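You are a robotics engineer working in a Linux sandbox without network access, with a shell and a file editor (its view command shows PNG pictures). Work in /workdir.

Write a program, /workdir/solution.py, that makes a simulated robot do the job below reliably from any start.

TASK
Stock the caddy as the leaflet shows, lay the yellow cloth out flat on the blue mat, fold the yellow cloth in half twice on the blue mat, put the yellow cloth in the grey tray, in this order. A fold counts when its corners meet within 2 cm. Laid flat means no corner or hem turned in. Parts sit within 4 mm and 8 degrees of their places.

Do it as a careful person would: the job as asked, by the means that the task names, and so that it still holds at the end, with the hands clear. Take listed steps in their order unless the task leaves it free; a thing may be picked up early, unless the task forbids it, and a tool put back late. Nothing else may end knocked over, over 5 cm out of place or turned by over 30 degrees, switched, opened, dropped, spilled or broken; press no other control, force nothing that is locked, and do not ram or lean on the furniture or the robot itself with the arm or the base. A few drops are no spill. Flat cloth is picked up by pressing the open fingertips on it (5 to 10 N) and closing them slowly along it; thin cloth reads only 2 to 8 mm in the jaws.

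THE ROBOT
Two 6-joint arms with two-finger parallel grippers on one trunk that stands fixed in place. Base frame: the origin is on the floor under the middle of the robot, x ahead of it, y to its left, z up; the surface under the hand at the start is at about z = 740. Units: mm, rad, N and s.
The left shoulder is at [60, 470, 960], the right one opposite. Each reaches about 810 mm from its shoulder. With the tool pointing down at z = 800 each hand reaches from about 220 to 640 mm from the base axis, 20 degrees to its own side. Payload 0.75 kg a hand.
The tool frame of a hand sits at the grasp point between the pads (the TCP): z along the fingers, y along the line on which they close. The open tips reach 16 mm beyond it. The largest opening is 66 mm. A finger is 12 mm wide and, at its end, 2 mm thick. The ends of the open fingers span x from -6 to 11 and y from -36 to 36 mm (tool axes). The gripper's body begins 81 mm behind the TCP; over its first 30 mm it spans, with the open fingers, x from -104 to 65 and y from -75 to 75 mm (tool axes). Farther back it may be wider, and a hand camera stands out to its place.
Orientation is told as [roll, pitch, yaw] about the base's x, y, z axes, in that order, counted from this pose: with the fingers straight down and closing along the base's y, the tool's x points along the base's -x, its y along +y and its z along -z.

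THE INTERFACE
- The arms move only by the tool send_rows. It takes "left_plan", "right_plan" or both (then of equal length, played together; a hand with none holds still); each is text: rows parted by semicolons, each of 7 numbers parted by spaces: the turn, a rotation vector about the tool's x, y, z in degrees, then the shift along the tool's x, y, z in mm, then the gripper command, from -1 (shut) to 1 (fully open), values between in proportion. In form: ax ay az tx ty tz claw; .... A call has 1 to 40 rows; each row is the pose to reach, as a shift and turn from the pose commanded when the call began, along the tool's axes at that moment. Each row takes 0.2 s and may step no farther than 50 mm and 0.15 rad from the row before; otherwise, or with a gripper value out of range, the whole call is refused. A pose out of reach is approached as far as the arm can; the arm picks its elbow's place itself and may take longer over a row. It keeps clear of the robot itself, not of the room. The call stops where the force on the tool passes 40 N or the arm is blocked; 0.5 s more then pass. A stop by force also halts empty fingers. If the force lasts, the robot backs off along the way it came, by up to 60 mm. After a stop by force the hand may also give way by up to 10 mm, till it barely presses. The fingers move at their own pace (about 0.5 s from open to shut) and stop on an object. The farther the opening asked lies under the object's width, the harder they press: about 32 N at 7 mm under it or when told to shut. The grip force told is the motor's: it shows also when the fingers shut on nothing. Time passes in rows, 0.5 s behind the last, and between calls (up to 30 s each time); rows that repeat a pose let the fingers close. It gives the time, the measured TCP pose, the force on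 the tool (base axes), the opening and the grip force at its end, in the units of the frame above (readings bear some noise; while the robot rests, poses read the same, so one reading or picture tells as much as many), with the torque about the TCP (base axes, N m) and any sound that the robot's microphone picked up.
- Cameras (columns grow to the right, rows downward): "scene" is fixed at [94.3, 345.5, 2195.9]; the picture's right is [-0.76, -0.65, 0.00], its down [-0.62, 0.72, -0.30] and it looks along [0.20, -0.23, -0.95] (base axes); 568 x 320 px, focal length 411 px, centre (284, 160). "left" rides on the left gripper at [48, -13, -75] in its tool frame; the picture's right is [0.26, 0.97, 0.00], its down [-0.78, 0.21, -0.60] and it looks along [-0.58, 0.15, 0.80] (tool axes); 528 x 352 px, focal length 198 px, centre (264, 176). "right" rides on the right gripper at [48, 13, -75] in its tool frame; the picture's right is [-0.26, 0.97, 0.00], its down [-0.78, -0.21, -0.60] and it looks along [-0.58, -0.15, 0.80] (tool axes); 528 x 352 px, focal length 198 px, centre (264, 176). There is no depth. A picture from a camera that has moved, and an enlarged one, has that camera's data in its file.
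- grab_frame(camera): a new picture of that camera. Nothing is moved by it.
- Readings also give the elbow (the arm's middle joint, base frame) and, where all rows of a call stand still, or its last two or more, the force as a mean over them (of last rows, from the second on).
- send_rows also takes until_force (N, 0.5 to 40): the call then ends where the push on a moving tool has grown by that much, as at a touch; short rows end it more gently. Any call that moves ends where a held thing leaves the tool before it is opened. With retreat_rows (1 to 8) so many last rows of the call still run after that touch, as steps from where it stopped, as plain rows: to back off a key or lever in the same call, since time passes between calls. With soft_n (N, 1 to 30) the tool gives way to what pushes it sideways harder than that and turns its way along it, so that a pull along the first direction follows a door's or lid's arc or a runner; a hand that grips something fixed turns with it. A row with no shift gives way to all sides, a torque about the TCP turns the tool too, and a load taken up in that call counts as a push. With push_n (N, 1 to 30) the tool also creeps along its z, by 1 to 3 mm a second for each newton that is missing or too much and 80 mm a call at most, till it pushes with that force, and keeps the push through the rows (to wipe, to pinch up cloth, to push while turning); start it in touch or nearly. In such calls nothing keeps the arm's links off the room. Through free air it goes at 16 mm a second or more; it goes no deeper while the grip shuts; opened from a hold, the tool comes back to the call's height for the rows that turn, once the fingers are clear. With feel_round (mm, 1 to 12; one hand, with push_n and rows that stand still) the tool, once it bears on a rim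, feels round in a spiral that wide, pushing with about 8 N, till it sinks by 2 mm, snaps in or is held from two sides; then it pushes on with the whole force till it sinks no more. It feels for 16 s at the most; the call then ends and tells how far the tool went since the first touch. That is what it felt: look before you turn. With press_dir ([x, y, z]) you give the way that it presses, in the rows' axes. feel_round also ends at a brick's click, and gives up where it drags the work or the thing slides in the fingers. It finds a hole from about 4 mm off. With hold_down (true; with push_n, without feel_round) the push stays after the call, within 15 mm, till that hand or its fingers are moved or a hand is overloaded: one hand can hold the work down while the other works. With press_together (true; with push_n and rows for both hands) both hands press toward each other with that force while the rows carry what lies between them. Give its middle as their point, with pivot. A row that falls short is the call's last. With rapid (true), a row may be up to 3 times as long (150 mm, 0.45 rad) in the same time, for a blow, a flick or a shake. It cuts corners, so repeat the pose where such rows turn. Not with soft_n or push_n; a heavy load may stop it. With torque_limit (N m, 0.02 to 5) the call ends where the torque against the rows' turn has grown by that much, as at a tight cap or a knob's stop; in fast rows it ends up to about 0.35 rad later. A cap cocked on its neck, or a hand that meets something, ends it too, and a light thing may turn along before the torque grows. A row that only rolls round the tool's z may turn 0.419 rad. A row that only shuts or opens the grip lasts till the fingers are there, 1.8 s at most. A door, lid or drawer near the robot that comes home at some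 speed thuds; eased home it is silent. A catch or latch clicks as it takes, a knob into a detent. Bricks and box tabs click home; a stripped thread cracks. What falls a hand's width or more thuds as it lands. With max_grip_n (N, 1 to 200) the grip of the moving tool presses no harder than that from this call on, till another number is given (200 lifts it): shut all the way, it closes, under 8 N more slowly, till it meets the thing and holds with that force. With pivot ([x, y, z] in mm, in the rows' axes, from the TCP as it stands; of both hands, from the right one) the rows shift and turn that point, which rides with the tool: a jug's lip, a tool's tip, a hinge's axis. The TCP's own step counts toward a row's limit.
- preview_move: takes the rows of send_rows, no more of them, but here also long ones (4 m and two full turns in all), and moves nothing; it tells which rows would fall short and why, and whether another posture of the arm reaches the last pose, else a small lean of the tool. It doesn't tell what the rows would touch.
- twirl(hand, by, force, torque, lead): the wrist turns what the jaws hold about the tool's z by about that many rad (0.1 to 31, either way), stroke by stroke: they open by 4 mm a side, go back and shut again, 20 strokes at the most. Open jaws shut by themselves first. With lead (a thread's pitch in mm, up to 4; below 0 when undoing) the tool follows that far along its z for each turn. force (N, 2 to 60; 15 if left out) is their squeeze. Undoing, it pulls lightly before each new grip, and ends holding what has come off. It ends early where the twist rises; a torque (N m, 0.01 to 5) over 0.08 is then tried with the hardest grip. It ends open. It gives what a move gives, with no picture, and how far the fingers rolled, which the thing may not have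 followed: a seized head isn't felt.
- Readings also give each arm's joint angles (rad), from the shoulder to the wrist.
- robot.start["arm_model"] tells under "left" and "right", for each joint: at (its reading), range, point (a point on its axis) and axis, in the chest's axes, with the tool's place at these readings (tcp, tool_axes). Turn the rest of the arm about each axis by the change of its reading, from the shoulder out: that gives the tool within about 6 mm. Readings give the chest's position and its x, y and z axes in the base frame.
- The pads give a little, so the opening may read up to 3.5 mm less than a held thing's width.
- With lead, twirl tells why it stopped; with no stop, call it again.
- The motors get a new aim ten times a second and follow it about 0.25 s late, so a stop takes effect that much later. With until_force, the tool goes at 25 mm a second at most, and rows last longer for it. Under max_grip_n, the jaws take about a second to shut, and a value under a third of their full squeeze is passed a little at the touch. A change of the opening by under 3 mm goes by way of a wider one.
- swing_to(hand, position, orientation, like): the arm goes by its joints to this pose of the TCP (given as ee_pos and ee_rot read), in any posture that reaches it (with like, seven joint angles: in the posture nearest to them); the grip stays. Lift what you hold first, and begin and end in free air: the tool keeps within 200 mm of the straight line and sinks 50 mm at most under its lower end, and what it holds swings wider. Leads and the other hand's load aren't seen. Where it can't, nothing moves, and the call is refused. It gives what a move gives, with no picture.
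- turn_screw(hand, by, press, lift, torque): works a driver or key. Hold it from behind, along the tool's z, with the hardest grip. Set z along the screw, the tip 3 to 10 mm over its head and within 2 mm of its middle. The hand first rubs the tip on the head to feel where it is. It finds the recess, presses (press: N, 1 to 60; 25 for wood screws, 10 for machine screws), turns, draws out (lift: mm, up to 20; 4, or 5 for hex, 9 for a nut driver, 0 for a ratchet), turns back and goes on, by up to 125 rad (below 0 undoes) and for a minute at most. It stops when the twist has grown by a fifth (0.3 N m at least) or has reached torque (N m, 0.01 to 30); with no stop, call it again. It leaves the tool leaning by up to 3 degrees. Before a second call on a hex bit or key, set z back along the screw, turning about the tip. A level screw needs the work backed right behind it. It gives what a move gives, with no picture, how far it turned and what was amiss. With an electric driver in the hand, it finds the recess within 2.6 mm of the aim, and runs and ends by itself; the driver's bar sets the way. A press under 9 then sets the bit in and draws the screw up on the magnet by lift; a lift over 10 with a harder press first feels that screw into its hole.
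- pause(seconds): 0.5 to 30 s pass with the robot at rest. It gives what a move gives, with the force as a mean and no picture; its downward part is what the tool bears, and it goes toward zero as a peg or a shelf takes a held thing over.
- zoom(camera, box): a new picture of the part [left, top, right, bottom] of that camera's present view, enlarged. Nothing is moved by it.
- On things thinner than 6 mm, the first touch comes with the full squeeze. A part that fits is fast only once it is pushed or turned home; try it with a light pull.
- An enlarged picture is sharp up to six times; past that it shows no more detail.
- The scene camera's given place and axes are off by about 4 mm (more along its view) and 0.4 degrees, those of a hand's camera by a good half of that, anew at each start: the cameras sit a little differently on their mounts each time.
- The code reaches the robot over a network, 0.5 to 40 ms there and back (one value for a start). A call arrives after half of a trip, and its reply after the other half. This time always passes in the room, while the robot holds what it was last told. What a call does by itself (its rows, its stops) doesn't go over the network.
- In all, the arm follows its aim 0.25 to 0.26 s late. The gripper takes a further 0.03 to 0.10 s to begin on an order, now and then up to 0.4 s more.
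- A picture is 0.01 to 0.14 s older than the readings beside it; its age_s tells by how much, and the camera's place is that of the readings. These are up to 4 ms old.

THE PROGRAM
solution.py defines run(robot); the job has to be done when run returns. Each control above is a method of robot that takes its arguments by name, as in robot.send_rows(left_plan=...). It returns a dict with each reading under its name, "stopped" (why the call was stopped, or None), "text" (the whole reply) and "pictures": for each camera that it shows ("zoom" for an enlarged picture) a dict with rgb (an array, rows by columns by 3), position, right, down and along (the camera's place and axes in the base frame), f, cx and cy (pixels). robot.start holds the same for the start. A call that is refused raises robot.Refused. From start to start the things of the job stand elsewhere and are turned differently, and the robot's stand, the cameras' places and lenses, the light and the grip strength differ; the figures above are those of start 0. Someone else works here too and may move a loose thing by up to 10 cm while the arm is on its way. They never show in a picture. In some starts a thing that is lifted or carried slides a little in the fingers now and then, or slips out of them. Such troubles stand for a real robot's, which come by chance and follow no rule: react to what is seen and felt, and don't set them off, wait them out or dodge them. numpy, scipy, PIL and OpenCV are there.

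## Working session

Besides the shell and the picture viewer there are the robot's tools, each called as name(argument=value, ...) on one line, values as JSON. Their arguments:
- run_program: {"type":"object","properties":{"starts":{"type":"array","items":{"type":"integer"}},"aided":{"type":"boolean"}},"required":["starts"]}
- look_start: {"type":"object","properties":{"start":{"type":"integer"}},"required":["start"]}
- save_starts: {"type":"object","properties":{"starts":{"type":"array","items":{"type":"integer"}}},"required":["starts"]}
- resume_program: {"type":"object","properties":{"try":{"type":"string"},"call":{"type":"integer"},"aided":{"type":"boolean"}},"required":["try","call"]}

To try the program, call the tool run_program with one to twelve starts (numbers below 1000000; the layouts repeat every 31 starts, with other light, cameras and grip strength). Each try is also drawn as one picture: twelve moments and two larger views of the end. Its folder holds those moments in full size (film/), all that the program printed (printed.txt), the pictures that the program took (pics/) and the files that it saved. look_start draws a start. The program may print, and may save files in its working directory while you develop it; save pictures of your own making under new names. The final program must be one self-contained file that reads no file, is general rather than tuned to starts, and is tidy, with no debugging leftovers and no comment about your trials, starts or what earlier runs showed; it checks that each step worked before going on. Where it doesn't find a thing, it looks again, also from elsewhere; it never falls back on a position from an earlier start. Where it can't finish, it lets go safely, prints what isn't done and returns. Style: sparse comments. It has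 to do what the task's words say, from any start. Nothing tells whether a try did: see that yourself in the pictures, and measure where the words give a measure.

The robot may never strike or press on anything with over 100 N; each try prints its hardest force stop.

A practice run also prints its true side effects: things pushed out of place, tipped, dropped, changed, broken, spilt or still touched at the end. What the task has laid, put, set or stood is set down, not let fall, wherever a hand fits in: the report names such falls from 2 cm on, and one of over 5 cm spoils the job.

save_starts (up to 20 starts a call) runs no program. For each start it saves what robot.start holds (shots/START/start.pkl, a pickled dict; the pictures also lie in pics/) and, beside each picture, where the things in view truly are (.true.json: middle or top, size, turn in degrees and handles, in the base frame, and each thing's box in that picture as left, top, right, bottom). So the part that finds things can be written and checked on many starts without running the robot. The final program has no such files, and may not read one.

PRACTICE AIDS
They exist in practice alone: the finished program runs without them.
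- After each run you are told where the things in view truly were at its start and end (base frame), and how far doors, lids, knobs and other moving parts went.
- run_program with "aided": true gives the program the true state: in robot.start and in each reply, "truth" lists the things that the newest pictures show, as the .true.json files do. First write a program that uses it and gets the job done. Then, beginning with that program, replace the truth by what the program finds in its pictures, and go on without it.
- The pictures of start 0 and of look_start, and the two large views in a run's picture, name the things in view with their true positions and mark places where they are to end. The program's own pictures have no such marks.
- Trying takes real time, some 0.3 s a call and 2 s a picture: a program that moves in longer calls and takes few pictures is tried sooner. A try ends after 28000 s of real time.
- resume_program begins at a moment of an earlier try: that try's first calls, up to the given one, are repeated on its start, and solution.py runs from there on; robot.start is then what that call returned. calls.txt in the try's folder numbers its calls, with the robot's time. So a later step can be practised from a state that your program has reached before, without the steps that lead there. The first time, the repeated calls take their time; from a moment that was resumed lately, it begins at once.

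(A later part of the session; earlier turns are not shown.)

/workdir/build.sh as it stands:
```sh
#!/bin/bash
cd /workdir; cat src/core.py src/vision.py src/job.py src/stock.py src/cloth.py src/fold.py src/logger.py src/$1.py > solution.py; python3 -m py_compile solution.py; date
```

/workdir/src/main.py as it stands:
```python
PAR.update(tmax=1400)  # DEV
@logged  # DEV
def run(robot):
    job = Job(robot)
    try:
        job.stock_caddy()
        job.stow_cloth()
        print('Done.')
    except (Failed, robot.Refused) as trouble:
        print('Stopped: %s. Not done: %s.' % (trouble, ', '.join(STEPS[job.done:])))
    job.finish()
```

```bash
cd /workdir && python3 strip.py && python3 -m py_compile solution.py && grep -n "#" solution.py | cut -c1-170 && grep -n "open(\|import \|print(\|truth" solution.py && grep -n '"""' solution.py | cut -d: -f2- | sed 's/^ *//' | cut -c1-150 | grep -i "start\|trial\|run\b\|earlier\|tried" ; sed -n '/^class Stocker/,/^# ----/p' solution.py
```

```text
unused []
unread set()
local bonus {'place', 'view'}
local hides {'eye'}
2254 lines; longest [135, 137, 138, 139, 140]
25:# ---------------------------------------------------------------- geometry
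114:# ---------------------------------------------------------------- arms
403:# ---------------------------------------------------------------- pictures
495:# ---------------------------------------------------------------- things
732:# ---------------------------------------------------------------- what stands where
935:# ---------------------------------------------------------------- looking round
1059:# ---------------------------------------------------------------- stocking the caddy
1274:# ---------------------------------------------------------------- the cloth
1895:# ---------------------------------------------------------------- folding
1900:# The outermost corner of a stack, the top layer's, the way from that to the farthest other one, and how far apart they all lie.
2201:# ---------------------------------------------------------------- the job
2:import collections
3:import contextlib
4:import functools
5:import itertools
6:import re
8:import cv2
9:import numpy as np
10:from scipy.spatial import cKDTree
11:from scipy.spatial.transform import Rotation
2250:        print('Done.')
2252:        print('Stopped: %s. Not done: %s.' % (trouble, ', '.join(STEPS[job.done:])))
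"""Trail the hanging cloth along `way`, touching down over `run`, till the fingertips are just above their ends."""
class Stocker(Worker):
    SPINS = np.radians(np.arange(-165, 166, 15))

    def __init__(self, body, world):
        super().__init__(body, world)
        self.arm, self.caddy = body.left, world.caddy

    def best(self, options, gap, ignore, utmost=False):
        """Of these (tool pose, pose to come from, cost), the one within reach that leaves the hand most room."""
        arm, chosen, merit = self.arm, None, -np.inf
        for T, before, cost in sorted(options, key=lambda o: o[2]):
            if 15 - cost > merit and arm.reaches(T, utmost) and arm.reaches(before, utmost):
                q = arm.joints(T)
                cost += 12 * max(0, .7 - q[4]) + 250 * max(0, q[1] + .08 - arm.limits[1, 1])
                room = min(self.room(arm, blend(T, before, t), gap, ignore) for t in (0, .5, 1))
                room = min(room, 15, np.vstack(arm.shape(T, gap, 0))[:, 2].min() - TABLE)
                if room > 1 and room - cost > merit:
                    chosen, merit = T, room - cost
        return chosen

    def grasp_for(self, part, gap, back, *ignore):
        p = apply(part.pose, part.grip_at * UP)
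        for spins, leans in ((self.SPINS, np.arange(-.9, 1.25, .1)), (np.arange(-.8, .8, .04), np.arange(.6, 1.4, .03))):
            poses = [(leaning(p, self.arm.bearing(p) + spin, lean), 2 * abs(spin) + 9 * abs(lean))
                     for spin in spins for lean in leans if lean * np.cos(spin) > -.35]
            T = self.best([(T, drawn_back(T, back), cost) for T, cost in poses], gap, [part, *ignore], leans[0] > 0)
            if T is not None:
                return T

    def clear_way_to(self, part, gap, back):
        nearer = [p for p in self.world.parts if not p.stocked and norm(p.xy - part.xy) < 230
                  and norm(p.xy - self.arm.shoulder[:2]) < norm(part.xy - self.arm.shoulder[:2])]
        if not nearer:
            raise Failed('the hand cannot get at the %s' % part.name)
        other = min(nearer, key=lambda p: (self.grasp_for(part, gap, back, p) is None, norm(p.xy - part.xy)))
        if self.pick(other):
            self.stand_aside(other, part.xy)

    def pick(self, part):
        """Take the standing part. False if it was not where it had been seen, or not caught."""
        arm, body, world = self.arm, self.body, self.world
        gap, back = min(OPEN, 2 * part.radius + 22), part.height - part.grip_at + TIP + 18
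        T = self.grasp_for(part, gap, back)
        if T is None:
            self.clear_way_to(part, gap, back)
            return False
        self.travel(arm, drawn_back(T, back), opening=OPEN)
        self.refresh([world.look(arm.side), self.overview()])
        if norm(part.xy - T[:2, 3]) > 12:
            return False
        world.loosen(part.slot, [3, 3, 0, 0, 0, 0])
        if not world.fit(world.zoom(arm.side, apply(part.pose, part.hull(10))), part, .4):
            self.seek(part)
            return False
        T = pose(apply(part.pose, part.grip_at * UP), T[:3, :3])
        body.move(arm, drawn_back(T, back - 14), opening=gap, speed=70)
        for z in (12, 0):
            body.correct(arm)
            body.move(arm, drawn_back(T, z), speed=90)
            if arm.tool[2, 3] - T[2, 3] > z + 9:
                body.move(arm, drawn_back(T, back))
                return False
        body.jaws([arm], 2 * part.radius + 5)
        body.jaws([arm], 0)
        if abs(arm.gap - 2 * part.radius + 1.5) > 6:
            body.jaws([arm], gap)
            body.move(arm, drawn_back(T, back))
            return False
        world.put(part, inv(arm.tool) @ part.pose, [1.5, 1.5, 1, .03, .03, 1e-4], arm)
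        body.move(arm, shifted(T, 25 * UP), speed=70, rest=1)
        return self.check_hold(part, 14) or self.set_down(part, part.xy)

    def check_hold(self, part, play=30):
        """See how the part lies in the fingers. False if it has slid farther than `play`."""
        world, held = self.world, part.local()
        if not self.arm.grips:
            raise Slipped
        world.loosen(part.slot, [1, 1, 1.5, .02, .02, 0])
        if not world.fit(world.zoom(self.arm.side, apply(part.pose, part.hull(14)[:24])), part, .83):
            guesses = [drawn_back(held, slide) for slide in range(0, 50, 7)]
            world.fit_best(world.look(self.arm.side), part, guesses, [3, 3, 3, .035, .035, 1e-4])
        return inv(part.local())[2, 3] < part.grip_at + play and self.arm.gap > 2 * part.radius - 7.5

    def standing_at(self, part, foot, like):
        """The tool pose nearest to `like` that holds the part upright with its foot there."""
        axis = (like @ part.local())[:3, 2]
        R = rot(unit(np.cross(axis, UP)) * np.arccos(np.clip(axis[2], -1, 1))) @ like[:3, :3]
        return pose(foot - R @ part.local()[:3, 3], R)

    def release_for(self, part, foot):
        arm = self.arm
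        turn = arm.bearing(foot) - heading(arm.tool[:, 1]) + np.pi / 2
        poses = [(self.standing_at(part, foot, pose(R=rot(0, 0, turn + spin)) @ arm.tool), 2 * abs(spin))
                 for spin in self.SPINS]
        return self.best([(T, shifted(T, 55 * UP), cost) for T, cost in poses], min(OPEN, 2 * part.radius + 10), [part])

    def let_go(self, part):
        arm, body = self.arm, self.body
        self.world.put(part, pose(part.pose[:3, 3]))
        body.jaws([arm], min(OPEN, 2 * part.radius + 10))
        body.move(arm, shifted(arm.goal, (part.pose[2, 3] + part.height + 18 - tips(arm.goal)[2]) * UP), speed=90)
        body.jaws([arm], OPEN)

    def set_down(self, part, xy):
        arm, foot = self.arm, at(xy, self.world.ground(xy))
        self.body.move(arm, self.standing_at(part, foot + 9 * UP, arm.goal), speed=50)
        self.body.correct(arm)
        self.body.move(arm, self.standing_at(part, foot - 2 * UP, arm.goal), speed=30)
        self.let_go(part)

    def stand_aside(self, part, away_from=(0, 0)):
        """Set the part down on a free spot within easy reach, to take it anew."""
        arm, world = self.arm, self.world
        spots = [np.array([x, y]) for x in range(290, 600, 30) for y in range(0, 580, 30)
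                 if norm(np.subtract((x, y), away_from)) > 240]
        for xy in sorted(spots, key=lambda s: norm(s - part.xy)):
            foot = at(xy, world.ground(xy))
            if 300 < norm(xy - arm.shoulder[:2]) < 540 and world.clearance(foot + part.hull()) > 45 \
                    and len({world.ground(xy + d[:2] * (part.radius + 6)) for d in ring(8)}) == 1:
                T = self.release_for(part, foot)
                if T is not None:
                    self.travel(arm, shifted(T, 25 * UP), speed=170)
                    self.check_hold(part)
                    return self.set_down(part, xy)
        raise Failed('there is no room to set the %s down' % part.name)

    def sight_caddy(self, part):
        """Measure the caddy from the hand. False if it had to be looked for."""
        world, caddy = self.world, self.caddy
        view = world.look(self.arm.side)
        world.loosen(caddy.slot, [2, 2, .3, .002, .002, .015])
        found = world.fit(view, caddy, .5) is not False
        if not found and not self.locate(caddy, [view, self.overview()], caddy.xy):
            self.seek(caddy)
        self.refresh([view], part)
        return found

    def insert(self, part):
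        """Put the held part into its hole. True if it was let go there."""
        arm, body, caddy = self.arm, self.body, self.caddy
        depth = caddy.height - caddy.FLOOR
        T = self.release_for(part, caddy.seat(part))
        if T is None or T[2, 2] > -.85:
            return self.stand_aside(part)

        def lower(height, aside=(0, 0), **options):
            body.move(arm, *(self.standing_at(part, caddy.seat(part) + at(d, height), T)
                             for d in np.reshape(aside, (-1, 2))), **options)
            if not arm.grips:
                raise Slipped
            return part.pose[:3, 3] - caddy.seat(part)

        self.travel(arm, shifted(T, (depth + 60) * UP), speed=170)
        if not self.check_hold(part):
            return self.stand_aside(part)
        if not self.sight_caddy(part):
            return False
        lower(depth + 18, speed=90, rest=1)
        body.correct(arm)
        if not (self.check_hold(part) and self.sight_caddy(part)):
            return False
        for height, share in ((11, .8), (7, .6), (3.5, .5)):
            if lower(depth + height, speed=30)[2] > depth + height + 7:
                return False
            body.correct(arm, share=share)
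        miss = lower(depth - 7, speed=25)
        for reach in (1.2, 2.5):
            if miss[2] > depth - 3.5:
                miss = lower(depth - 7, np.vstack([ring(8)[:, :2] * reach, (0, 0)]), speed=30)
        if miss[2] > depth - 3.5:
            lower(depth + 25, speed=60)
            return False
        miss = lower(-2, speed=45)
        if miss[2] > 2:
            miss = lower(-4, np.vstack([ring(6)[:, :2] * 1.2, (0, 0)]), speed=30)
        self.let_go(part)
        return True

    def sits(self, part):
        """Whether the hand camera shows the part down in its hole."""
        world, caddy = self.world, self.caddy
        self.sight_caddy(part)
        if norm(part.xy - caddy.seat(part)[:2]) > 15:
            return False
        world.put(part, pose(caddy.seat(part)), [.5, .5, 6, .02, .02, 1e-4])
        view = world.zoom(self.arm.side, apply(part.pose, part.hull(12)))
        fitted = world.fit(view, part, .35)
        return fitted and norm(part.pose[:3, 3] - caddy.seat(part)) < 4

    def empty_hands(self):
        for part in self.world.parts:
            if part.holder:
                self.stand_aside(part)

    def stock(self, part):
        for attempt in range(12):
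            try:
                if part.holder and attempt % 4 == 3:
                    self.stand_aside(part)
                if (part.holder or self.pick(part)) and self.insert(part) and self.sits(part):
                    part.stocked = True
                    return
            except Slipped:
                self.world.put(part, None)
                self.body.jaws([self.arm], OPEN)
                self.seek(part)
        raise Failed('the %s did not go into the caddy' % part.name)


# ---------------------------------------------------------------- the cloth
```

```bash
cd /workdir && sed -i 's/    except (Failed, robot.Refused) as trouble:/    except Exception as trouble:/' src/main.py && python3 strip.py && tail -14 solution.py && cp solution.py final_118.py
```

```text
unused []
unread set()
local bonus {'place', 'view'}
local hides {'eye'}
2254 lines; longest [135, 137, 138, 139, 140]
        for step in (self.worker.empty_hands, *(functools.partial(self.worker.park, arm) for arm in self.body.arms.values())):
            with contextlib.suppress(Failed, self.body.robot.Refused):
                step()


def run(robot):
    job = Job(robot)
    try:
        job.stock_caddy()
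        job.stow_cloth()
        print('Done.')
    except Exception as trouble:
        print('Stopped: %s. Not done: %s.' % (trouble, ', '.join(STEPS[job.done:])))
    job.finish()
```

run_program(starts=[313,20,21,22,23,24,25,26,27,28,29,30])

```text
start 313: the program ran to its end; ended at 738 s after 432 calls; force stops 0; side effects: none; picture: runs/118_start313/film.png
truly, at the start (base frame, mm): cleaning caddy middle [363.0, 351.0, 757.0], turned -80.0 degrees; alcohol dispenser middle [622.0, 277.0, 789.0], turned -150.0 degrees; flux remover can middle [510.0, 383.0, 802.0], turned -119.0 degrees; lacquer bottle middle [603.0, 381.0, 786.0], turned 161.0 degrees; swab tube middle [482.0, 142.0, 794.0], turned 99.0 degrees; flux bottle middle [541.0, 144.0, 792.0], turned -13.0 degrees; solder tube middle [509.0, 77.0, 782.0], turned 125.0 degrees; yellow cloth middle [604.0, -382.0, 755.0], its own corners [[565.0, -408.0, 741.0], [613.0, -458.0, 752.0], [699.0, -316.0, 741.0], [566.0, -328.0, 741.0]], 25% lying open; blue mat top [425.0, 10.0, 742.0], turned -90.0 degrees; clean tray top [358.0, -325.0, 744.0], turned -90.0 degrees; grey tray middle [358.0, -325.0, 750.0], turned -90.0 degrees
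truly, at the end (base frame, mm): cleaning caddy middle [363.0, 351.0, 757.0], turned -80.0 degrees; alcohol dispenser middle [379.0, 415.0, 794.0], turned -141.0 degrees; flux remover can middle [393.0, 348.0, 807.0], turned -159.0 degrees; lacquer bottle middle [402.0, 290.0, 791.0], turned -97.0 degrees; swab tube middle [317.0, 404.0, 797.0], turned 120.0 degrees; flux bottle middle [329.0, 338.0, 795.0], turned 40.0 degrees; solder tube middle [341.0, 280.0, 785.0], turned 177.0 degrees; yellow cloth middle [360.0, -335.0, 747.0], its own corners [[424.0, -266.0, 745.0], [429.0, -268.0, 753.0], [432.0, -274.0, 753.0], [425.0, -268.0, 745.0]], 26% lying open; blue mat top [425.0, 10.0, 742.0], turned -90.0 degrees; clean tray top [358.0, -325.0, 744.0], turned -90.0 degrees; grey tray middle [358.0, -325.0, 750.0], turned -90.0 degrees
Done.

start 20: the program ran to its end; ended at 1080 s after 574 calls; force stops 0; side effects: none; picture: runs/118_start20/film.png
truly, at the start (base frame, mm): cleaning caddy middle [400.0, 287.0, 757.0], turned -122.0 degrees; alcohol dispenser middle [555.0, 174.0, 789.0], turned 40.0 degrees; flux remover can middle [471.0, 40.0, 804.0], turned 171.0 degrees; lacquer bottle middle [581.0, 332.0, 786.0], turned 141.0 degrees; swab tube middle [676.0, 357.0, 792.0], turned 82.0 degrees; flux bottle middle [530.0, 72.0, 792.0], turned 51.0 degrees; solder tube middle [443.0, 470.0, 780.0], turned 20.0 degrees; yellow cloth middle [632.0, -464.0, 754.0], its own corners [[586.0, -495.0, 740.0], [619.0, -554.0, 747.0], [725.0, -377.0, 741.0], [585.0, -431.0, 742.0]], 27% lying open; blue mat top [425.0, -90.0, 742.0], turned -90.0 degrees; clean tray top [358.0, -425.0, 744.0], turned -90.0 degrees; grey tray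 middle [358.0, -425.0, 750.0], turned -90.0 degrees; leaflet middle [787.0, -28.0, 873.0], turned -85.0 degrees
truly, at the end (base frame, mm): cleaning caddy middle [401.0, 286.0, 757.0], turned -122.0 degrees; alcohol dispenser middle [456.0, 323.0, 794.0], turned 51.0 degrees; flux remover can middle [421.0, 265.0, 807.0], turned 127.0 degrees; lacquer bottle middle [390.0, 214.0, 791.0], turned -152.0 degrees; swab tube middle [402.0, 356.0, 797.0], turned 79.0 degrees; flux bottle middle [368.0, 298.0, 795.0], turned 62.0 degrees; solder tube middle [337.0, 248.0, 785.0], turned -13.0 degrees; yellow cloth middle [354.0, -421.0, 748.0], its own corners [[289.0, -355.0, 760.0], [300.0, -347.0, 747.0], [299.0, -346.0, 749.0], [291.0, -343.0, 748.0]], 26% lying open; blue mat top [425.0, -90.0, 742.0], turned -90.0 degrees; clean tray top [358.0, -425.0, 744.0], turned -90.0 degrees; grey tray middle [358.0, -425.0, 750.0], turned -90.0 degrees
Done.

start 21: the program ran to its end; ended at 635 s after 381 calls; force stops 0; side effects: none; picture: runs/118_start21/film.png
truly, at the start (base frame, mm): cleaning caddy middle [333.0, 278.0, 757.0], turned -95.0 degrees; alcohol dispenser middle [463.0, 7.0, 791.0], turned -78.0 degrees; flux remover can middle [546.0, -15.0, 804.0], turned 118.0 degrees; lacquer bottle middle [592.0, 70.0, 788.0], turned -133.0 degrees; swab tube middle [611.0, 304.0, 792.0], turned -113.0 degrees; flux bottle middle [542.0, 282.0, 790.0], turned -176.0 degrees; solder tube middle [438.0, 367.0, 780.0], turned 41.0 degrees; yellow cloth middle [584.0, -452.0, 756.0], its own corners [[548.0, -488.0, 740.0], [613.0, -528.0, 743.0], [663.0, -362.0, 741.0], [529.0, -403.0, 741.0]], 27% lying open; blue mat top [425.0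, -90.0, 742.0], turned -90.0 degrees; clean tray top [358.0, -425.0, 744.0], turned -90.0 degrees; grey tray middle [358.0, -425.0, 750.0], turned -90.0 degrees
truly, at the end (base frame, mm): cleaning caddy middle [333.0, 278.0, 757.0], turned -95.0 degrees; alcohol dispenser middle [365.0, 334.0, 794.0], turned 23.0 degrees; flux remover can middle [361.0, 269.0, 807.0], turned 70.0 degrees; lacquer bottle middle [356.0, 209.0, 791.0], turned -48.0 degrees; swab tube middle [303.0, 340.0, 797.0], turned -124.0 degrees; flux bottle middle [299.0, 275.0, 795.0], turned -164.0 degrees; solder tube middle [293.0, 215.0, 785.0], turned 39.0 degrees; yellow cloth middle [360.0, -413.0, 747.0], its own corners [[417.0, -335.0, 747.0], [428.0, -342.0, 746.0], [423.0, -344.0, 755.0], [416.0, -339.0, 745.0]], 26% lying open; blue mat top [425.0, -90.0, 742.0], turned -90.0 degrees; clean tray top [358.0, -425.0, 744.0], turned -90.0 degrees; grey tray middle [358.0, -425.0, 750.0], turned -90.0 degrees
Done.

start 22: the program ran to its end; ended at 3562 s after 1586 calls; force stops 3, the hardest at 45 N; side effects: none; picture: runs/118_start22/film.png
truly, at the start (base frame, mm): cleaning caddy middle [344.0, 156.0, 758.0], turned 71.0 degrees; alcohol dispenser middle [357.0, 400.0, 789.0], turned -50.0 degrees; flux remover can middle [607.0, 215.0, 802.0], turned 0.0 degrees; lacquer bottle middle [521.0, 163.0, 786.0], turned -39.0 degrees; swab tube middle [488.0, 232.0, 792.0], turned -151.0 degrees; flux bottle middle [492.0, 26.0, 792.0], turned -76.0 degrees; solder tube middle [450.0, 369.0, 780.0], turned -163.0 degrees; yellow cloth middle [628.0, -424.0, 755.0], its own corners [[565.0, -432.0, 741.0], [606.0, -504.0, 762.0], [744.0,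 -384.0, 741.0], [612.0, -345.0, 742.0]], 27% lying open; blue mat top [425.0, -90.0, 742.0], turned -90.0 degrees; clean tray top [358.0, -425.0, 744.0], turned -90.0 degrees; grey tray middle [358.0, -425.0, 750.0], turned -90.0 degrees
truly, at the end (base frame, mm): cleaning caddy middle [345.0, 156.0, 758.0], turned 71.0 degrees; alcohol dispenser middle [300.0, 108.0, 796.0], turned -93.0 degrees; flux remover can middle [320.0, 173.0, 809.0], turned -69.0 degrees; lacquer bottle middle [341.0, 227.0, 791.0], turned -107.0 degrees; swab tube middle [359.0, 88.0, 799.0], turned -155.0 degrees; flux bottle middle [381.0, 151.0, 796.0], turned -29.0 degrees; solder tube middle [399.0, 207.0, 786.0], turned -172.0 degrees; yellow cloth middle [357.0, -425.0, 748.0], its own corners [[296.0, -356.0, 749.0], [297.0, -356.0, 748.0], [290.0, -359.0, 762.0], [291.0, -355.0, 753.0]], 25% lying open; blue mat top [425.0, -90.0, 742.0], turned -90.0 degrees; clean tray top [358.0, -425.0, 744.0], turned -90.0 degrees; grey tray middle [358.0, -425.0, 750.0], turned -90.0 degrees
Done.

start 23: the program ran to its end; ended at 296 s after 312 calls; force stops 0; side effects: none; picture: runs/118_start23/film.png
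truly, at the start (base frame, mm): cleaning caddy middle [459.0, 111.0, 759.0], turned -26.0 degrees; alcohol dispenser middle [457.0, 277.0, 789.0], turned 42.0 degrees; flux remover can middle [583.0, 465.0, 802.0], turned 170.0 degrees; lacquer bottle middle [722.0, 340.0, 786.0], turned 160.0 degrees; swab tube middle [533.0, 298.0, 792.0], turned -170.0 degrees; flux bottle middle [490.0, 395.0, 790.0], turned -49.0 degrees; solder tube middle [293.0, 295.0, 780.0], turned 154.0 degrees; yellow cloth middle [610.0, -335.0, 756.0], its own corners [[570.0, -384.0, 740.0], [643.0, -413.0, 753.0], [688.0, -239.0, 741.0], [559.0, -288.0, 741.0]], 27% lying open; blue mat top [425.0, 10.0, 742.0], turned -90.0 degrees; clean tray top [358.0, -325.0, 744.0], turned -90.0 degrees; grey tray middle [358.0, -325.0, 750.0], turned -90.0 degrees; leaflet middle [790.0, 5.0, 873.0], turned -87.0 degrees
truly, at the end (base frame, mm): cleaning caddy middle [459.0, 111.0, 759.0], turned -26.0 degrees; alcohol dispenser middle [417.0, 160.0, 796.0], turned 16.0 degrees; flux remover can middle [478.0, 132.0, 809.0], turned 131.0 degrees; lacquer bottle middle [595.0, 388.0, 786.0], turned 117.0 degrees; swab tube middle [533.0, 298.0, 792.0], turned -170.0 degrees; flux bottle middle [490.0, 395.0, 790.0], turned -49.0 degrees; solder tube middle [293.0, 295.0, 780.0], turned 154.0 degrees; yellow cloth middle [610.0, -335.0, 756.0], its own corners [[570.0, -384.0, 740.0], [643.0, -413.0, 753.0], [688.0, -239.0, 741.0], [559.0, -288.0, 741.0]], 27% lying open; blue mat top [425.0, 10.0, 742.0], turned -90.0 degrees; clean tray top [358.0, -325.0, 744.0], turned -90.0 degrees; grey tray middle [358.0, -325.0, 750.0], turned -90.0 degrees
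Stopped: the lacquer bottle did not go into the caddy. Not done: stocking the caddy, laying the cloth flat, folding it twice, putting it in the tray.

start 24: the program ran to its end; ended at 1126 s after 608 calls; force stops 0; side effects: none; picture: runs/118_start24/film.png
truly, at the start (base frame, mm): cleaning caddy middle [394.0, 347.0, 757.0], turned -179.0 degrees; alcohol dispenser middle [594.0, 101.0, 791.0], turned 42.0 degrees; flux remover can middle [558.0, 331.0, 802.0], turned -33.0 degrees; lacquer bottle middle [460.0, 123.0, 788.0], turned 86.0 degrees; swab tube middle [605.0, 463.0, 792.0], turned 109.0 degrees; flux bottle middle [514.0, 534.0, 790.0], turned -134.0 degrees; solder tube middle [615.0, 306.0, 780.0], turned -172.0 degrees; yellow cloth middle [583.0, -338.0, 754.0], its own corners [[537.0, -361.0, 740.0], [579.0, -422.0, 755.0], [693.0, -288.0, 741.0], [551.0, -269.0, 741.0]], 29% lying open; blue mat top [425.0, 10.0, 742.0], turned -90.0 degrees; clean tray top [358.0, -325.0, 744.0], turned -90.0 degrees; grey tray middle [358.0, -325.0, 750.0], turned -90.0 degrees
truly, at the end (base frame, mm): cleaning caddy middle [394.0, 347.0, 757.0], turned -179.0 degrees; alcohol dispenser middle [454.0, 321.0, 794.0], turned 116.0 degrees; flux remover can middle [388.0, 319.0, 807.0], turned -42.0 degrees; lacquer bottle middle [329.0, 318.0, 791.0], turned 128.0 degrees; swab tube middle [454.0, 384.0, 797.0], turned 37.0 degrees; flux bottle middle [387.0, 382.0, 795.0], turned 128.0 degrees; solder tube middle [328.0, 382.0, 785.0], turned -156.0 degrees; yellow cloth middle [366.0, -325.0, 749.0], its own corners [[430.0, -257.0, 757.0], [430.0, -268.0, 745.0], [429.0, -261.0, 746.0], [431.0, -250.0, 745.0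]], 26% lying open; blue mat top [425.0, 10.0, 742.0], turned -90.0 degrees; clean tray top [358.0, -325.0, 744.0], turned -90.0 degrees; grey tray middle [358.0, -325.0, 750.0], turned -90.0 degrees
Done.

start 25: the program ran to its end; ended at 683 s after 412 calls; force stops 0; side effects: none; picture: runs/118_start25/film.png
truly, at the start (base frame, mm): cleaning caddy middle [372.0, 352.0, 757.0], turned 107.0 degrees; alcohol dispenser middle [528.0, 300.0, 789.0], turned -79.0 degrees; flux remover can middle [600.0, 40.0, 804.0], turned -83.0 degrees; lacquer bottle middle [626.0, 330.0, 786.0], turned -34.0 degrees; swab tube middle [546.0, 132.0, 794.0], turned -19.0 degrees; flux bottle middle [506.0, 230.0, 790.0], turned 59.0 degrees; solder tube middle [664.0, 251.0, 780.0], turned 135.0 degrees; yellow cloth middle [626.0, -388.0, 756.0], its own corners [[589.0, -412.0, 741.0], [631.0, -470.0, 754.0], [728.0, -322.0, 741.0], [573.0, -357.0, 744.0]], 27% lying open; blue mat top [475.0, -40.0, 742.0], turned -90.0 degrees; clean tray top [408.0, -375.0, 744.0], turned -90.0 degrees; grey tray middle [408.0, -375.0, 750.0], turned -90.0 degrees
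truly, at the end (base frame, mm): cleaning caddy middle [372.0, 351.0, 757.0], turned 107.0 degrees; alcohol dispenser middle [366.0, 286.0, 794.0], turned -93.0 degrees; flux remover can middle [344.0, 349.0, 807.0], turned -126.0 degrees; lacquer bottle middle [326.0, 407.0, 791.0], turned -93.0 degrees; swab tube middle [425.0, 304.0, 797.0], turned 22.0 degrees; flux bottle middle [403.0, 368.0, 795.0], turned 101.0 degrees; solder tube middle [386.0, 424.0, 785.0], turned 42.0 degrees; yellow cloth middle [408.0, -362.0, 748.0], its own corners [[459.0, -290.0, 745.0], [463.0, -287.0, 745.0], [467.0, -288.0, 760.0], [465.0, -293.0, 745.0]], 25% lying open; blue mat top [475.0, -40.0, 742.0], turned -90.0 degrees; clean tray top [408.0, -375.0, 744.0], turned -90.0 degrees; grey tray middle [408.0, -375.0, 750.0], turned -90.0 degrees
Done.

start 26: the program ran to its end; ended at 1741 s after 865 calls; force stops 0; side effects: none; picture: runs/118_start26/film.png
truly, at the start (base frame, mm): cleaning caddy middle [388.0, 142.0, 758.0], turned -3.0 degrees; alcohol dispenser middle [501.0, 413.0, 789.0], turned 91.0 degrees; flux remover can middle [406.0, 323.0, 802.0], turned -170.0 degrees; lacquer bottle middle [548.0, 191.0, 786.0], turned -105.0 degrees; swab tube middle [317.0, 261.0, 792.0], turned 90.0 degrees; flux bottle middle [594.0, -25.0, 792.0], turned 172.0 degrees; solder tube middle [574.0, 396.0, 780.0], turned -23.0 degrees; yellow cloth middle [621.0, -409.0, 756.0], its own corners [[582.0, -432.0, 741.0], [632.0, -490.0, 744.0], [701.0, -352.0, 741.0], [573.0, -374.0, 752.0]], 26% lying open; blue mat top [425.0, -90.0, 742.0], turned -90.0 degrees; clean tray top [358.0, -425.0, 744.0], turned -90.0 degrees; grey tray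 middle [358.0, -425.0, 750.0], turned -90.0 degrees
truly, at the end (base frame, mm): cleaning caddy middle [388.0, 141.0, 758.0], turned -3.0 degrees; alcohol dispenser middle [330.0, 172.0, 795.0], turned 50.0 degrees; flux remover can middle [397.0, 169.0, 808.0], turned -174.0 degrees; lacquer bottle middle [456.0, 167.0, 792.0], turned 112.0 degrees; swab tube middle [326.0, 109.0, 799.0], turned 46.0 degrees; flux bottle middle [392.0, 107.0, 797.0], turned 62.0 degrees; solder tube middle [452.0, 102.0, 787.0], turned -99.0 degrees; yellow cloth middle [354.0, -421.0, 748.0], its own corners [[431.0, -358.0, 755.0], [405.0, -352.0, 745.0], [419.0, -360.0, 747.0], [428.0, -348.0, 745.0]], 26% lying open; blue mat top [425.0, -90.0, 742.0], turned -90.0 degrees; clean tray top [358.0, -425.0, 744.0], turned -90.0 degrees; grey tray middle [358.0, -425.0, 750.0], turned -90.0 degrees
Done.

start 27: the program ran to its end; ended at 2081 s after 990 calls; force stops 1, the hardest at 48 N; side effects: none; picture: runs/118_start27/film.png
truly, at the start (base frame, mm): cleaning caddy middle [340.0, 127.0, 759.0], turned 104.0 degrees; alcohol dispenser middle [675.0, 282.0, 789.0], turned 98.0 degrees; flux remover can middle [370.0, 376.0, 802.0], turned 121.0 degrees; lacquer bottle middle [523.0, 67.0, 788.0], turned 42.0 degrees; swab tube middle [587.0, 341.0, 792.0], turned -150.0 degrees; flux bottle middle [479.0, 251.0, 790.0], turned 85.0 degrees; solder tube middle [586.0, 196.0, 780.0], turned -105.0 degrees; yellow cloth middle [585.0, -425.0, 759.0], its own corners [[566.0, -464.0, 741.0], [621.0, -479.0, 763.0], [694.0, -359.0, 741.0], [529.0, -394.0, 741.0]], 26% lying open; blue mat top [425.0, -90.0, 742.0], turned -90.0 degrees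; clean tray top [358.0, -425.0, 744.0], turned -90.0 degrees; grey tray middle [358.0, -425.0, 750.0], turned -90.0 degrees
truly, at the end (base frame, mm): cleaning caddy middle [340.0, 127.0, 759.0], turned 103.0 degrees; alcohol dispenser middle [327.0, 64.0, 797.0], turned 18.0 degrees; flux remover can middle [311.0, 128.0, 809.0], turned 83.0 degrees; lacquer bottle middle [297.0, 186.0, 792.0], turned -14.0 degrees; swab tube middle [390.0, 78.0, 799.0], turned -145.0 degrees; flux bottle middle [373.0, 142.0, 796.0], turned 124.0 degrees; solder tube middle [360.0, 200.0, 786.0], turned -151.0 degrees; yellow cloth middle [356.0, -417.0, 748.0], its own corners [[293.0, -353.0, 753.0], [295.0, -342.0, 749.0], [290.0, -356.0, 759.0], [291.0, -355.0, 752.0]], 26% lying open; blue mat top [425.0, -90.0, 742.0], turned -90.0 degrees; clean tray top [358.0, -425.0, 744.0], turned -90.0 degrees; grey tray middle [358.0, -425.0, 750.0], turned -90.0 degrees
Done.

start 28: the program ran to its end; ended at 925 s after 500 calls; force stops 0; side effects: none; picture: runs/118_start28/film.png
truly, at the start (base frame, mm): cleaning caddy middle [397.0, 332.0, 757.0], turned -96.0 degrees; alcohol dispenser middle [708.0, 470.0, 789.0], turned -1.0 degrees; flux remover can middle [575.0, 381.0, 802.0], turned 164.0 degrees; lacquer bottle middle [560.0, 310.0, 786.0], turned -152.0 degrees; swab tube middle [632.0, 300.0, 792.0], turned 165.0 degrees; flux bottle middle [503.0, 243.0, 790.0], turned -72.0 degrees; solder tube middle [561.0, 449.0, 780.0], turned 116.0 degrees; yellow cloth middle [645.0, -324.0, 756.0], its own corners [[586.0, -354.0, 741.0], [632.0, -413.0, 756.0], [733.0, -262.0, 741.0], [637.0, -240.0, 741.0]], 26% lying open; blue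 mat top [475.0, 10.0, 742.0], turned -90.0 degrees; grey tray middle [408.0, -325.0, 750.0], turned -90.0 degrees
truly, at the end (base frame, mm): cleaning caddy middle [398.0, 332.0, 757.0], turned -96.0 degrees; alcohol dispenser middle [430.0, 388.0, 794.0], turned 46.0 degrees; flux remover can middle [426.0, 323.0, 807.0], turned 106.0 degrees; lacquer bottle middle [419.0, 263.0, 791.0], turned -59.0 degrees; swab tube middle [368.0, 396.0, 797.0], turned 168.0 degrees; flux bottle middle [363.0, 328.0, 795.0], turned -55.0 degrees; solder tube middle [357.0, 269.0, 785.0], turned 114.0 degrees; yellow cloth middle [405.0, -323.0, 748.0], its own corners [[333.0, -269.0, 760.0], [342.0, -268.0, 744.0], [338.0, -264.0, 749.0], [333.0, -265.0, 748.0]], 25% lying open; blue mat top [475.0, 10.0, 742.0], turned -90.0 degrees; clean tray top [408.0, -325.0, 744.0], turned -90.0 degrees; grey tray middle [408.0, -325.0, 750.0], turned -90.0 degrees
Done.

start 29: the program ran to its end; ended at 839 s after 453 calls; force stops 0; side effects: none; picture: runs/118_start29/film.png
truly, at the start (base frame, mm): cleaning caddy middle [358.0, 248.0, 757.0], turned 6.0 degrees; alcohol dispenser middle [451.0, -3.0, 791.0], turned -108.0 degrees; flux remover can middle [615.0, 222.0, 802.0], turned 82.0 degrees; lacquer bottle middle [452.0, 441.0, 786.0], turned -69.0 degrees; swab tube middle [545.0, 334.0, 792.0], turned -19.0 degrees; flux bottle middle [662.0, 394.0, 790.0], turned -113.0 degrees; solder tube middle [357.0, 391.0, 780.0], turned -60.0 degrees; yellow cloth middle [583.0, -434.0, 756.0], its own corners [[533.0, -464.0, 741.0], [610.0, -509.0, 747.0], [662.0, -349.0, 741.0], [534.0, -407.0, 741.0]], 25% lying open; blue mat top [425.0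, -90.0, 742.0], turned -90.0 degrees; clean tray top [358.0, -425.0, 744.0], turned -90.0 degrees; grey tray middle [358.0, -425.0, 750.0], turned -90.0 degrees
truly, at the end (base frame, mm): cleaning caddy middle [358.0, 247.0, 757.0], turned 6.0 degrees; alcohol dispenser middle [296.0, 266.0, 794.0], turned 171.0 degrees; flux remover can middle [363.0, 275.0, 807.0], turned 133.0 degrees; lacquer bottle middle [421.0, 282.0, 791.0], turned 132.0 degrees; swab tube middle [303.0, 203.0, 797.0], turned -66.0 degrees; flux bottle middle [368.0, 213.0, 795.0], turned -176.0 degrees; solder tube middle [428.0, 220.0, 785.0], turned -125.0 degrees; yellow cloth middle [342.0, -410.0, 747.0], its own corners [[266.0, -358.0, 758.0], [268.0, -353.0, 745.0], [268.0, -354.0, 746.0], [269.0, -348.0, 751.0]], 26% lying open; blue mat top [425.0, -90.0, 742.0], turned -90.0 degrees; clean tray top [358.0, -425.0, 744.0], turned -90.0 degrees; grey tray middle [358.0, -425.0, 750.0], turned -90.0 degrees
Done.

start 30: the program ran to its end; ended at 1192 s after 578 calls; force stops 0; side effects: none; picture: runs/118_start30/film.png
truly, at the start (base frame, mm): cleaning caddy middle [358.0, 102.0, 759.0], turned -78.0 degrees; alcohol dispenser middle [492.0, 276.0, 789.0], turned -114.0 degrees; flux remover can middle [571.0, 261.0, 802.0], turned 19.0 degrees; lacquer bottle middle [356.0, 299.0, 786.0], turned 70.0 degrees; swab tube middle [488.0, 441.0, 792.0], turned -33.0 degrees; flux bottle middle [589.0, 164.0, 790.0], turned -104.0 degrees; solder tube middle [559.0, 28.0, 782.0], turned -85.0 degrees; yellow cloth middle [597.0, -393.0, 756.0], its own corners [[565.0, -424.0, 741.0], [611.0, -470.0, 756.0], [689.0, -318.0, 741.0], [547.0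, -351.0, 741.0]], 25% lying open; blue mat top [425.0, -90.0, 742.0], turned -90.0 degrees; clean tray top [358.0, -425.0, 744.0], turned -90.0 degrees; grey tray middle [358.0, -425.0, 750.0], turned -90.0 degrees
truly, at the end (base frame, mm): cleaning caddy middle [359.0, 104.0, 759.0], turned -81.0 degrees; alcohol dispenser middle [376.0, 167.0, 796.0], turned -137.0 degrees; flux remover can middle [388.0, 101.0, 809.0], turned -10.0 degrees; lacquer bottle middle [397.0, 42.0, 793.0], turned -165.0 degrees; swab tube middle [313.0, 157.0, 799.0], turned -39.0 degrees; flux bottle middle [325.0, 91.0, 797.0], turned -27.0 degrees; solder tube middle [334.0, 33.0, 787.0], turned -45.0 degrees; yellow cloth middle [369.0, -414.0, 748.0], its own corners [[427.0, -337.0, 751.0], [431.0, -340.0, 755.0], [433.0, -344.0, 753.0], [435.0, -349.0, 745.0]], 25% lying open; blue mat top [425.0, -90.0, 742.0], turned -90.0 degrees; clean tray top [358.0, -425.0, 744.0], turned -90.0 degrees; grey tray middle [358.0, -425.0, 750.0], turned -90.0 degrees
Done.
```

```bash
cd /workdir; ./build.sh main >/dev/null; cat t5.py; cat dry.py | cut -c1-200; grep -n "def leaning" -A8 src/core.py; grep -n "def reaches" -A12 src/core.py; grep -n "^class Part" -A22 src/vision.py; grep -n "def seat" -A4 src/vision.py; sed -n '100,135p' runs/118_start23/calls.txt | cut -c1-110; cp final_118.py solution.py
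```

```text
from hv import *
b,w=world_of('114_start253');k=Stocker(b,w);p=w.parts[0];a=k.arm;print(a.error[[1,12]])
for d in (0,5,10,15,20,25):
    w.put(p,pose([780+d,293,740]));T=k.grasp_for(p,66,72);print(d,None if T is None else (a.joints_for(T),np.degrees(attitude(T))))
# dry run: a kinematic robot that shows stored pictures
from hv import *
class Dry:
    Refused=Exception
    def __init__(s,b): s.b=b;s.start=b.robot.start;s.t=0
    def send_rows(s,**k):
        r=dict(stopped=None,text='',time_s=s.t)
        for h,a in s.b.arms.items():
            T,g=a.read,a.gap
            if h+'_plan' in k:
                v=np.array(k[h+'_plan'].split(';')[-1].split(),float);q=a.joints(a.aim@pose(v[3:6],rot(np.radians(v[:3]))));T=a.forward(q-a.lead(q,a.way));g=max(2,(v[6]+1)*33)
            r.update({h+'_ee_pos':T[:3,3],h+'_ee_rot':Rotation.from_matrix(T[:3,:3]@DOWN).as_euler('xyz'),h+'_finger_gap':g,h+'_contact_force':[0,0,0]})
        return r
    def grab_frame(s,camera,box=None):
        if camera=='scene': p=s.pic
        else:
            a=s.b.arms[camera];C=a.read@a.mount;p=dict(s.start['pictures'][camera],position=C[:3,3],right=C[:3,0],down=C[:3,1],along=C[:3,2]);p['rgb']=0*p['rgb']
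        return dict(pictures={camera:p,'zoom':p})
    zoom=grab_frame
import lib
def dry(run,call,base=None):
    b,w=world_of(base or run);L=runlog('runs/'+run);b.take([l['reply'] for l in L[:call] if 'left_ee_pos' in l['reply']][-1])
    for a in b.arms.values(): a.aim=a.read;a.goal=a.tool
    b.robot=Dry(b);b.robot.pic=load(L[call-1]['file']);lib.show=lambda *a:0;lib.state=lambda *a:0
    return b,w
if __name__=='__main__':
    for run,call in (('031_start10',241),('031_start13',212),('031_start5',261),('031_start12',254)):
        b,w=dry(run,call);f=Folder(b,w);NOTES.clear()
        def stop(a): Folder.put_down(f,a);raise StopIteration
        f.put_down=stop
        try: f.flatten()
        except StopIteration: pass
        print('\n'.join(n for n in NOTES if 'press' not in n and 'shut' not in n and 'room [60, 60]' not in n and 'unmoved' not in n))
100:def leaning(p, yaw, lean):
101-    """Tool at p, its jaws closing level and across yaw, its fingers leaning toward yaw."""
102-    return pose(p, rot(0, 0, yaw) @ rot(0, -lean, 0) @ DOWN)
103-
104-
105-def tips(T):
106-    return T[:3, 3] + TIP * T[:3, 2]
107-
108-
184:    def reaches(self, T, utmost=False):
185-        q, spare = self.joints(T), [.15, .08, .15, .15, .15, .15]
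186-        if utmost and q[1] > self.limits[1, 1] - spare[1]:
187-            q[1], spare[1] = self.joints_for(T)[1], .005
188-        return (norm(T[:3, 3] - WRIST * T[:3, 2] - self.shoulder) < REACH + 3 and q[4] > .15 and abs(q[3]) < 1.9
189-                and (q > self.limits[:, 0] + spare).all() and (q < self.limits[:, 1] - spare).all())
190-
191-    def true_pose(self, q, error=None):
192-        e = self.error if error is None else error
193-        base = pose(self.shoulder) @ nudge(e[6:12]) @ pose(-self.shoulder)
194-        bend = e[12:15] * np.sin([q[1] + .2, q[1] + q[2], q[1] + q[2] + q[4]])
195-        return base @ self.forward(q + e[:6] + [0, bend[0], bend[1], 0, bend[2], 0])
196-
255:class Part(Thing):
256-    """A container, given by its profile of (height, radius), and its hole in the caddy."""
257-    grid, least, enough, lenience = 3., .3, 20, .45
258-    slack = (7, 7, .3, .002, .002, 1e-4)
259-
260-    def __init__(self, name, profile, cap_from, colour, cap_colour, grip_at, hole, bore):
261-        super().__init__(name)
262-        self.levels, self.radii = np.array(profile, float).T
263-        self.radius, self.height = self.radii[0], self.levels[-1]
264-        self.cap_from, self.colour, self.cap_colour = cap_from, colour, cap_colour
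265-        self.grip_at, self.hole, self.bore = grip_at, np.array(hole, float), bore
266-
267-    def radius_at(self, z):
268-        return np.interp(z, self.levels, self.radii)
269-
270-    def probes(self):
271-        r, heights = self.radius, self.levels[1] * np.array([.14, .3, .92])
272-        return [(np.array([[r * np.cos(a), r * np.sin(a), z] for z in heights for a in (0, -.5, .5)]), self.colour),
273-                (np.array([[0, s * (r + 7), z] for z in heights for s in (-1, 1)] + [[r + 8, 0, 0]]), ANY & ~self.colour),
274-                (np.array([[0, s * self.radii[-1] / 2, self.height - 5] for s in (-1, 0, 1)]), self.cap_colour)]
275-
276-    def hull(self, margin=0.):
277-        return np.vstack([ring(8) * (self.radius + margin) + z * UP
230:    def seat(self, part):
231-        return apply(self.pose, at(part.hole, self.FLOOR))
232-
233-
234-class Leaflet(Thing):
100 111.7 s send_rows
101 112.8 s send_rows
102 113.6 s send_rows
103 114.7 s send_rows
104 115.9 s send_rows
105 117.0 s send_rows
106 117.0 s zoom
107 119.9 s send_rows
108 120.0 s zoom
109 121.0 s send_rows
110 121.9 s send_rows
111 123.0 s send_rows
112 124.4 s send_rows
113 125.5 s send_rows
114 129.1 s send_rows
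115 129.1 s grab_frame
116 129.2 s zoom
117 129.2 s zoom
118 130.2 s send_rows
119 131.4 s send_rows
120 132.1 s send_rows
121 133.2 s send_rows
122 134.4 s send_rows
123 135.5 s send_rows
124 135.6 s zoom
125 137.0 s send_rows
126 137.0 s zoom
127 138.0 s send_rows
128 139.0 s send_rows
129 140.1 s send_rows
130 141.7 s send_rows
131 142.6 s send_rows
132 143.9 s send_rows
133 144.0 s grab_frame
134 144.0 s zoom
135 144.1 s zoom
```

```bash
cd /workdir && python3 - <<'E'
import glob,cv2,numpy as np,json
F=sorted(glob.glob('runs/118_start26/pics/*.png'),key=lambda f:int(f.split('/')[-1].split('_')[0]))[-24:]
ims=[]
for f in F:
    im=cv2.resize(cv2.imread(f),(240,170),interpolation=cv2.INTER_AREA);cv2.putText(im,f.split('/')[-1][:-4],(3,12),0,.42,(255,255,255),1);ims.append(im)
cv2.imwrite('v/a.png',np.vstack([np.hstack(ims[i:i+6]) for i in range(0,24,6)]))
E
```

```text
(no output)
```

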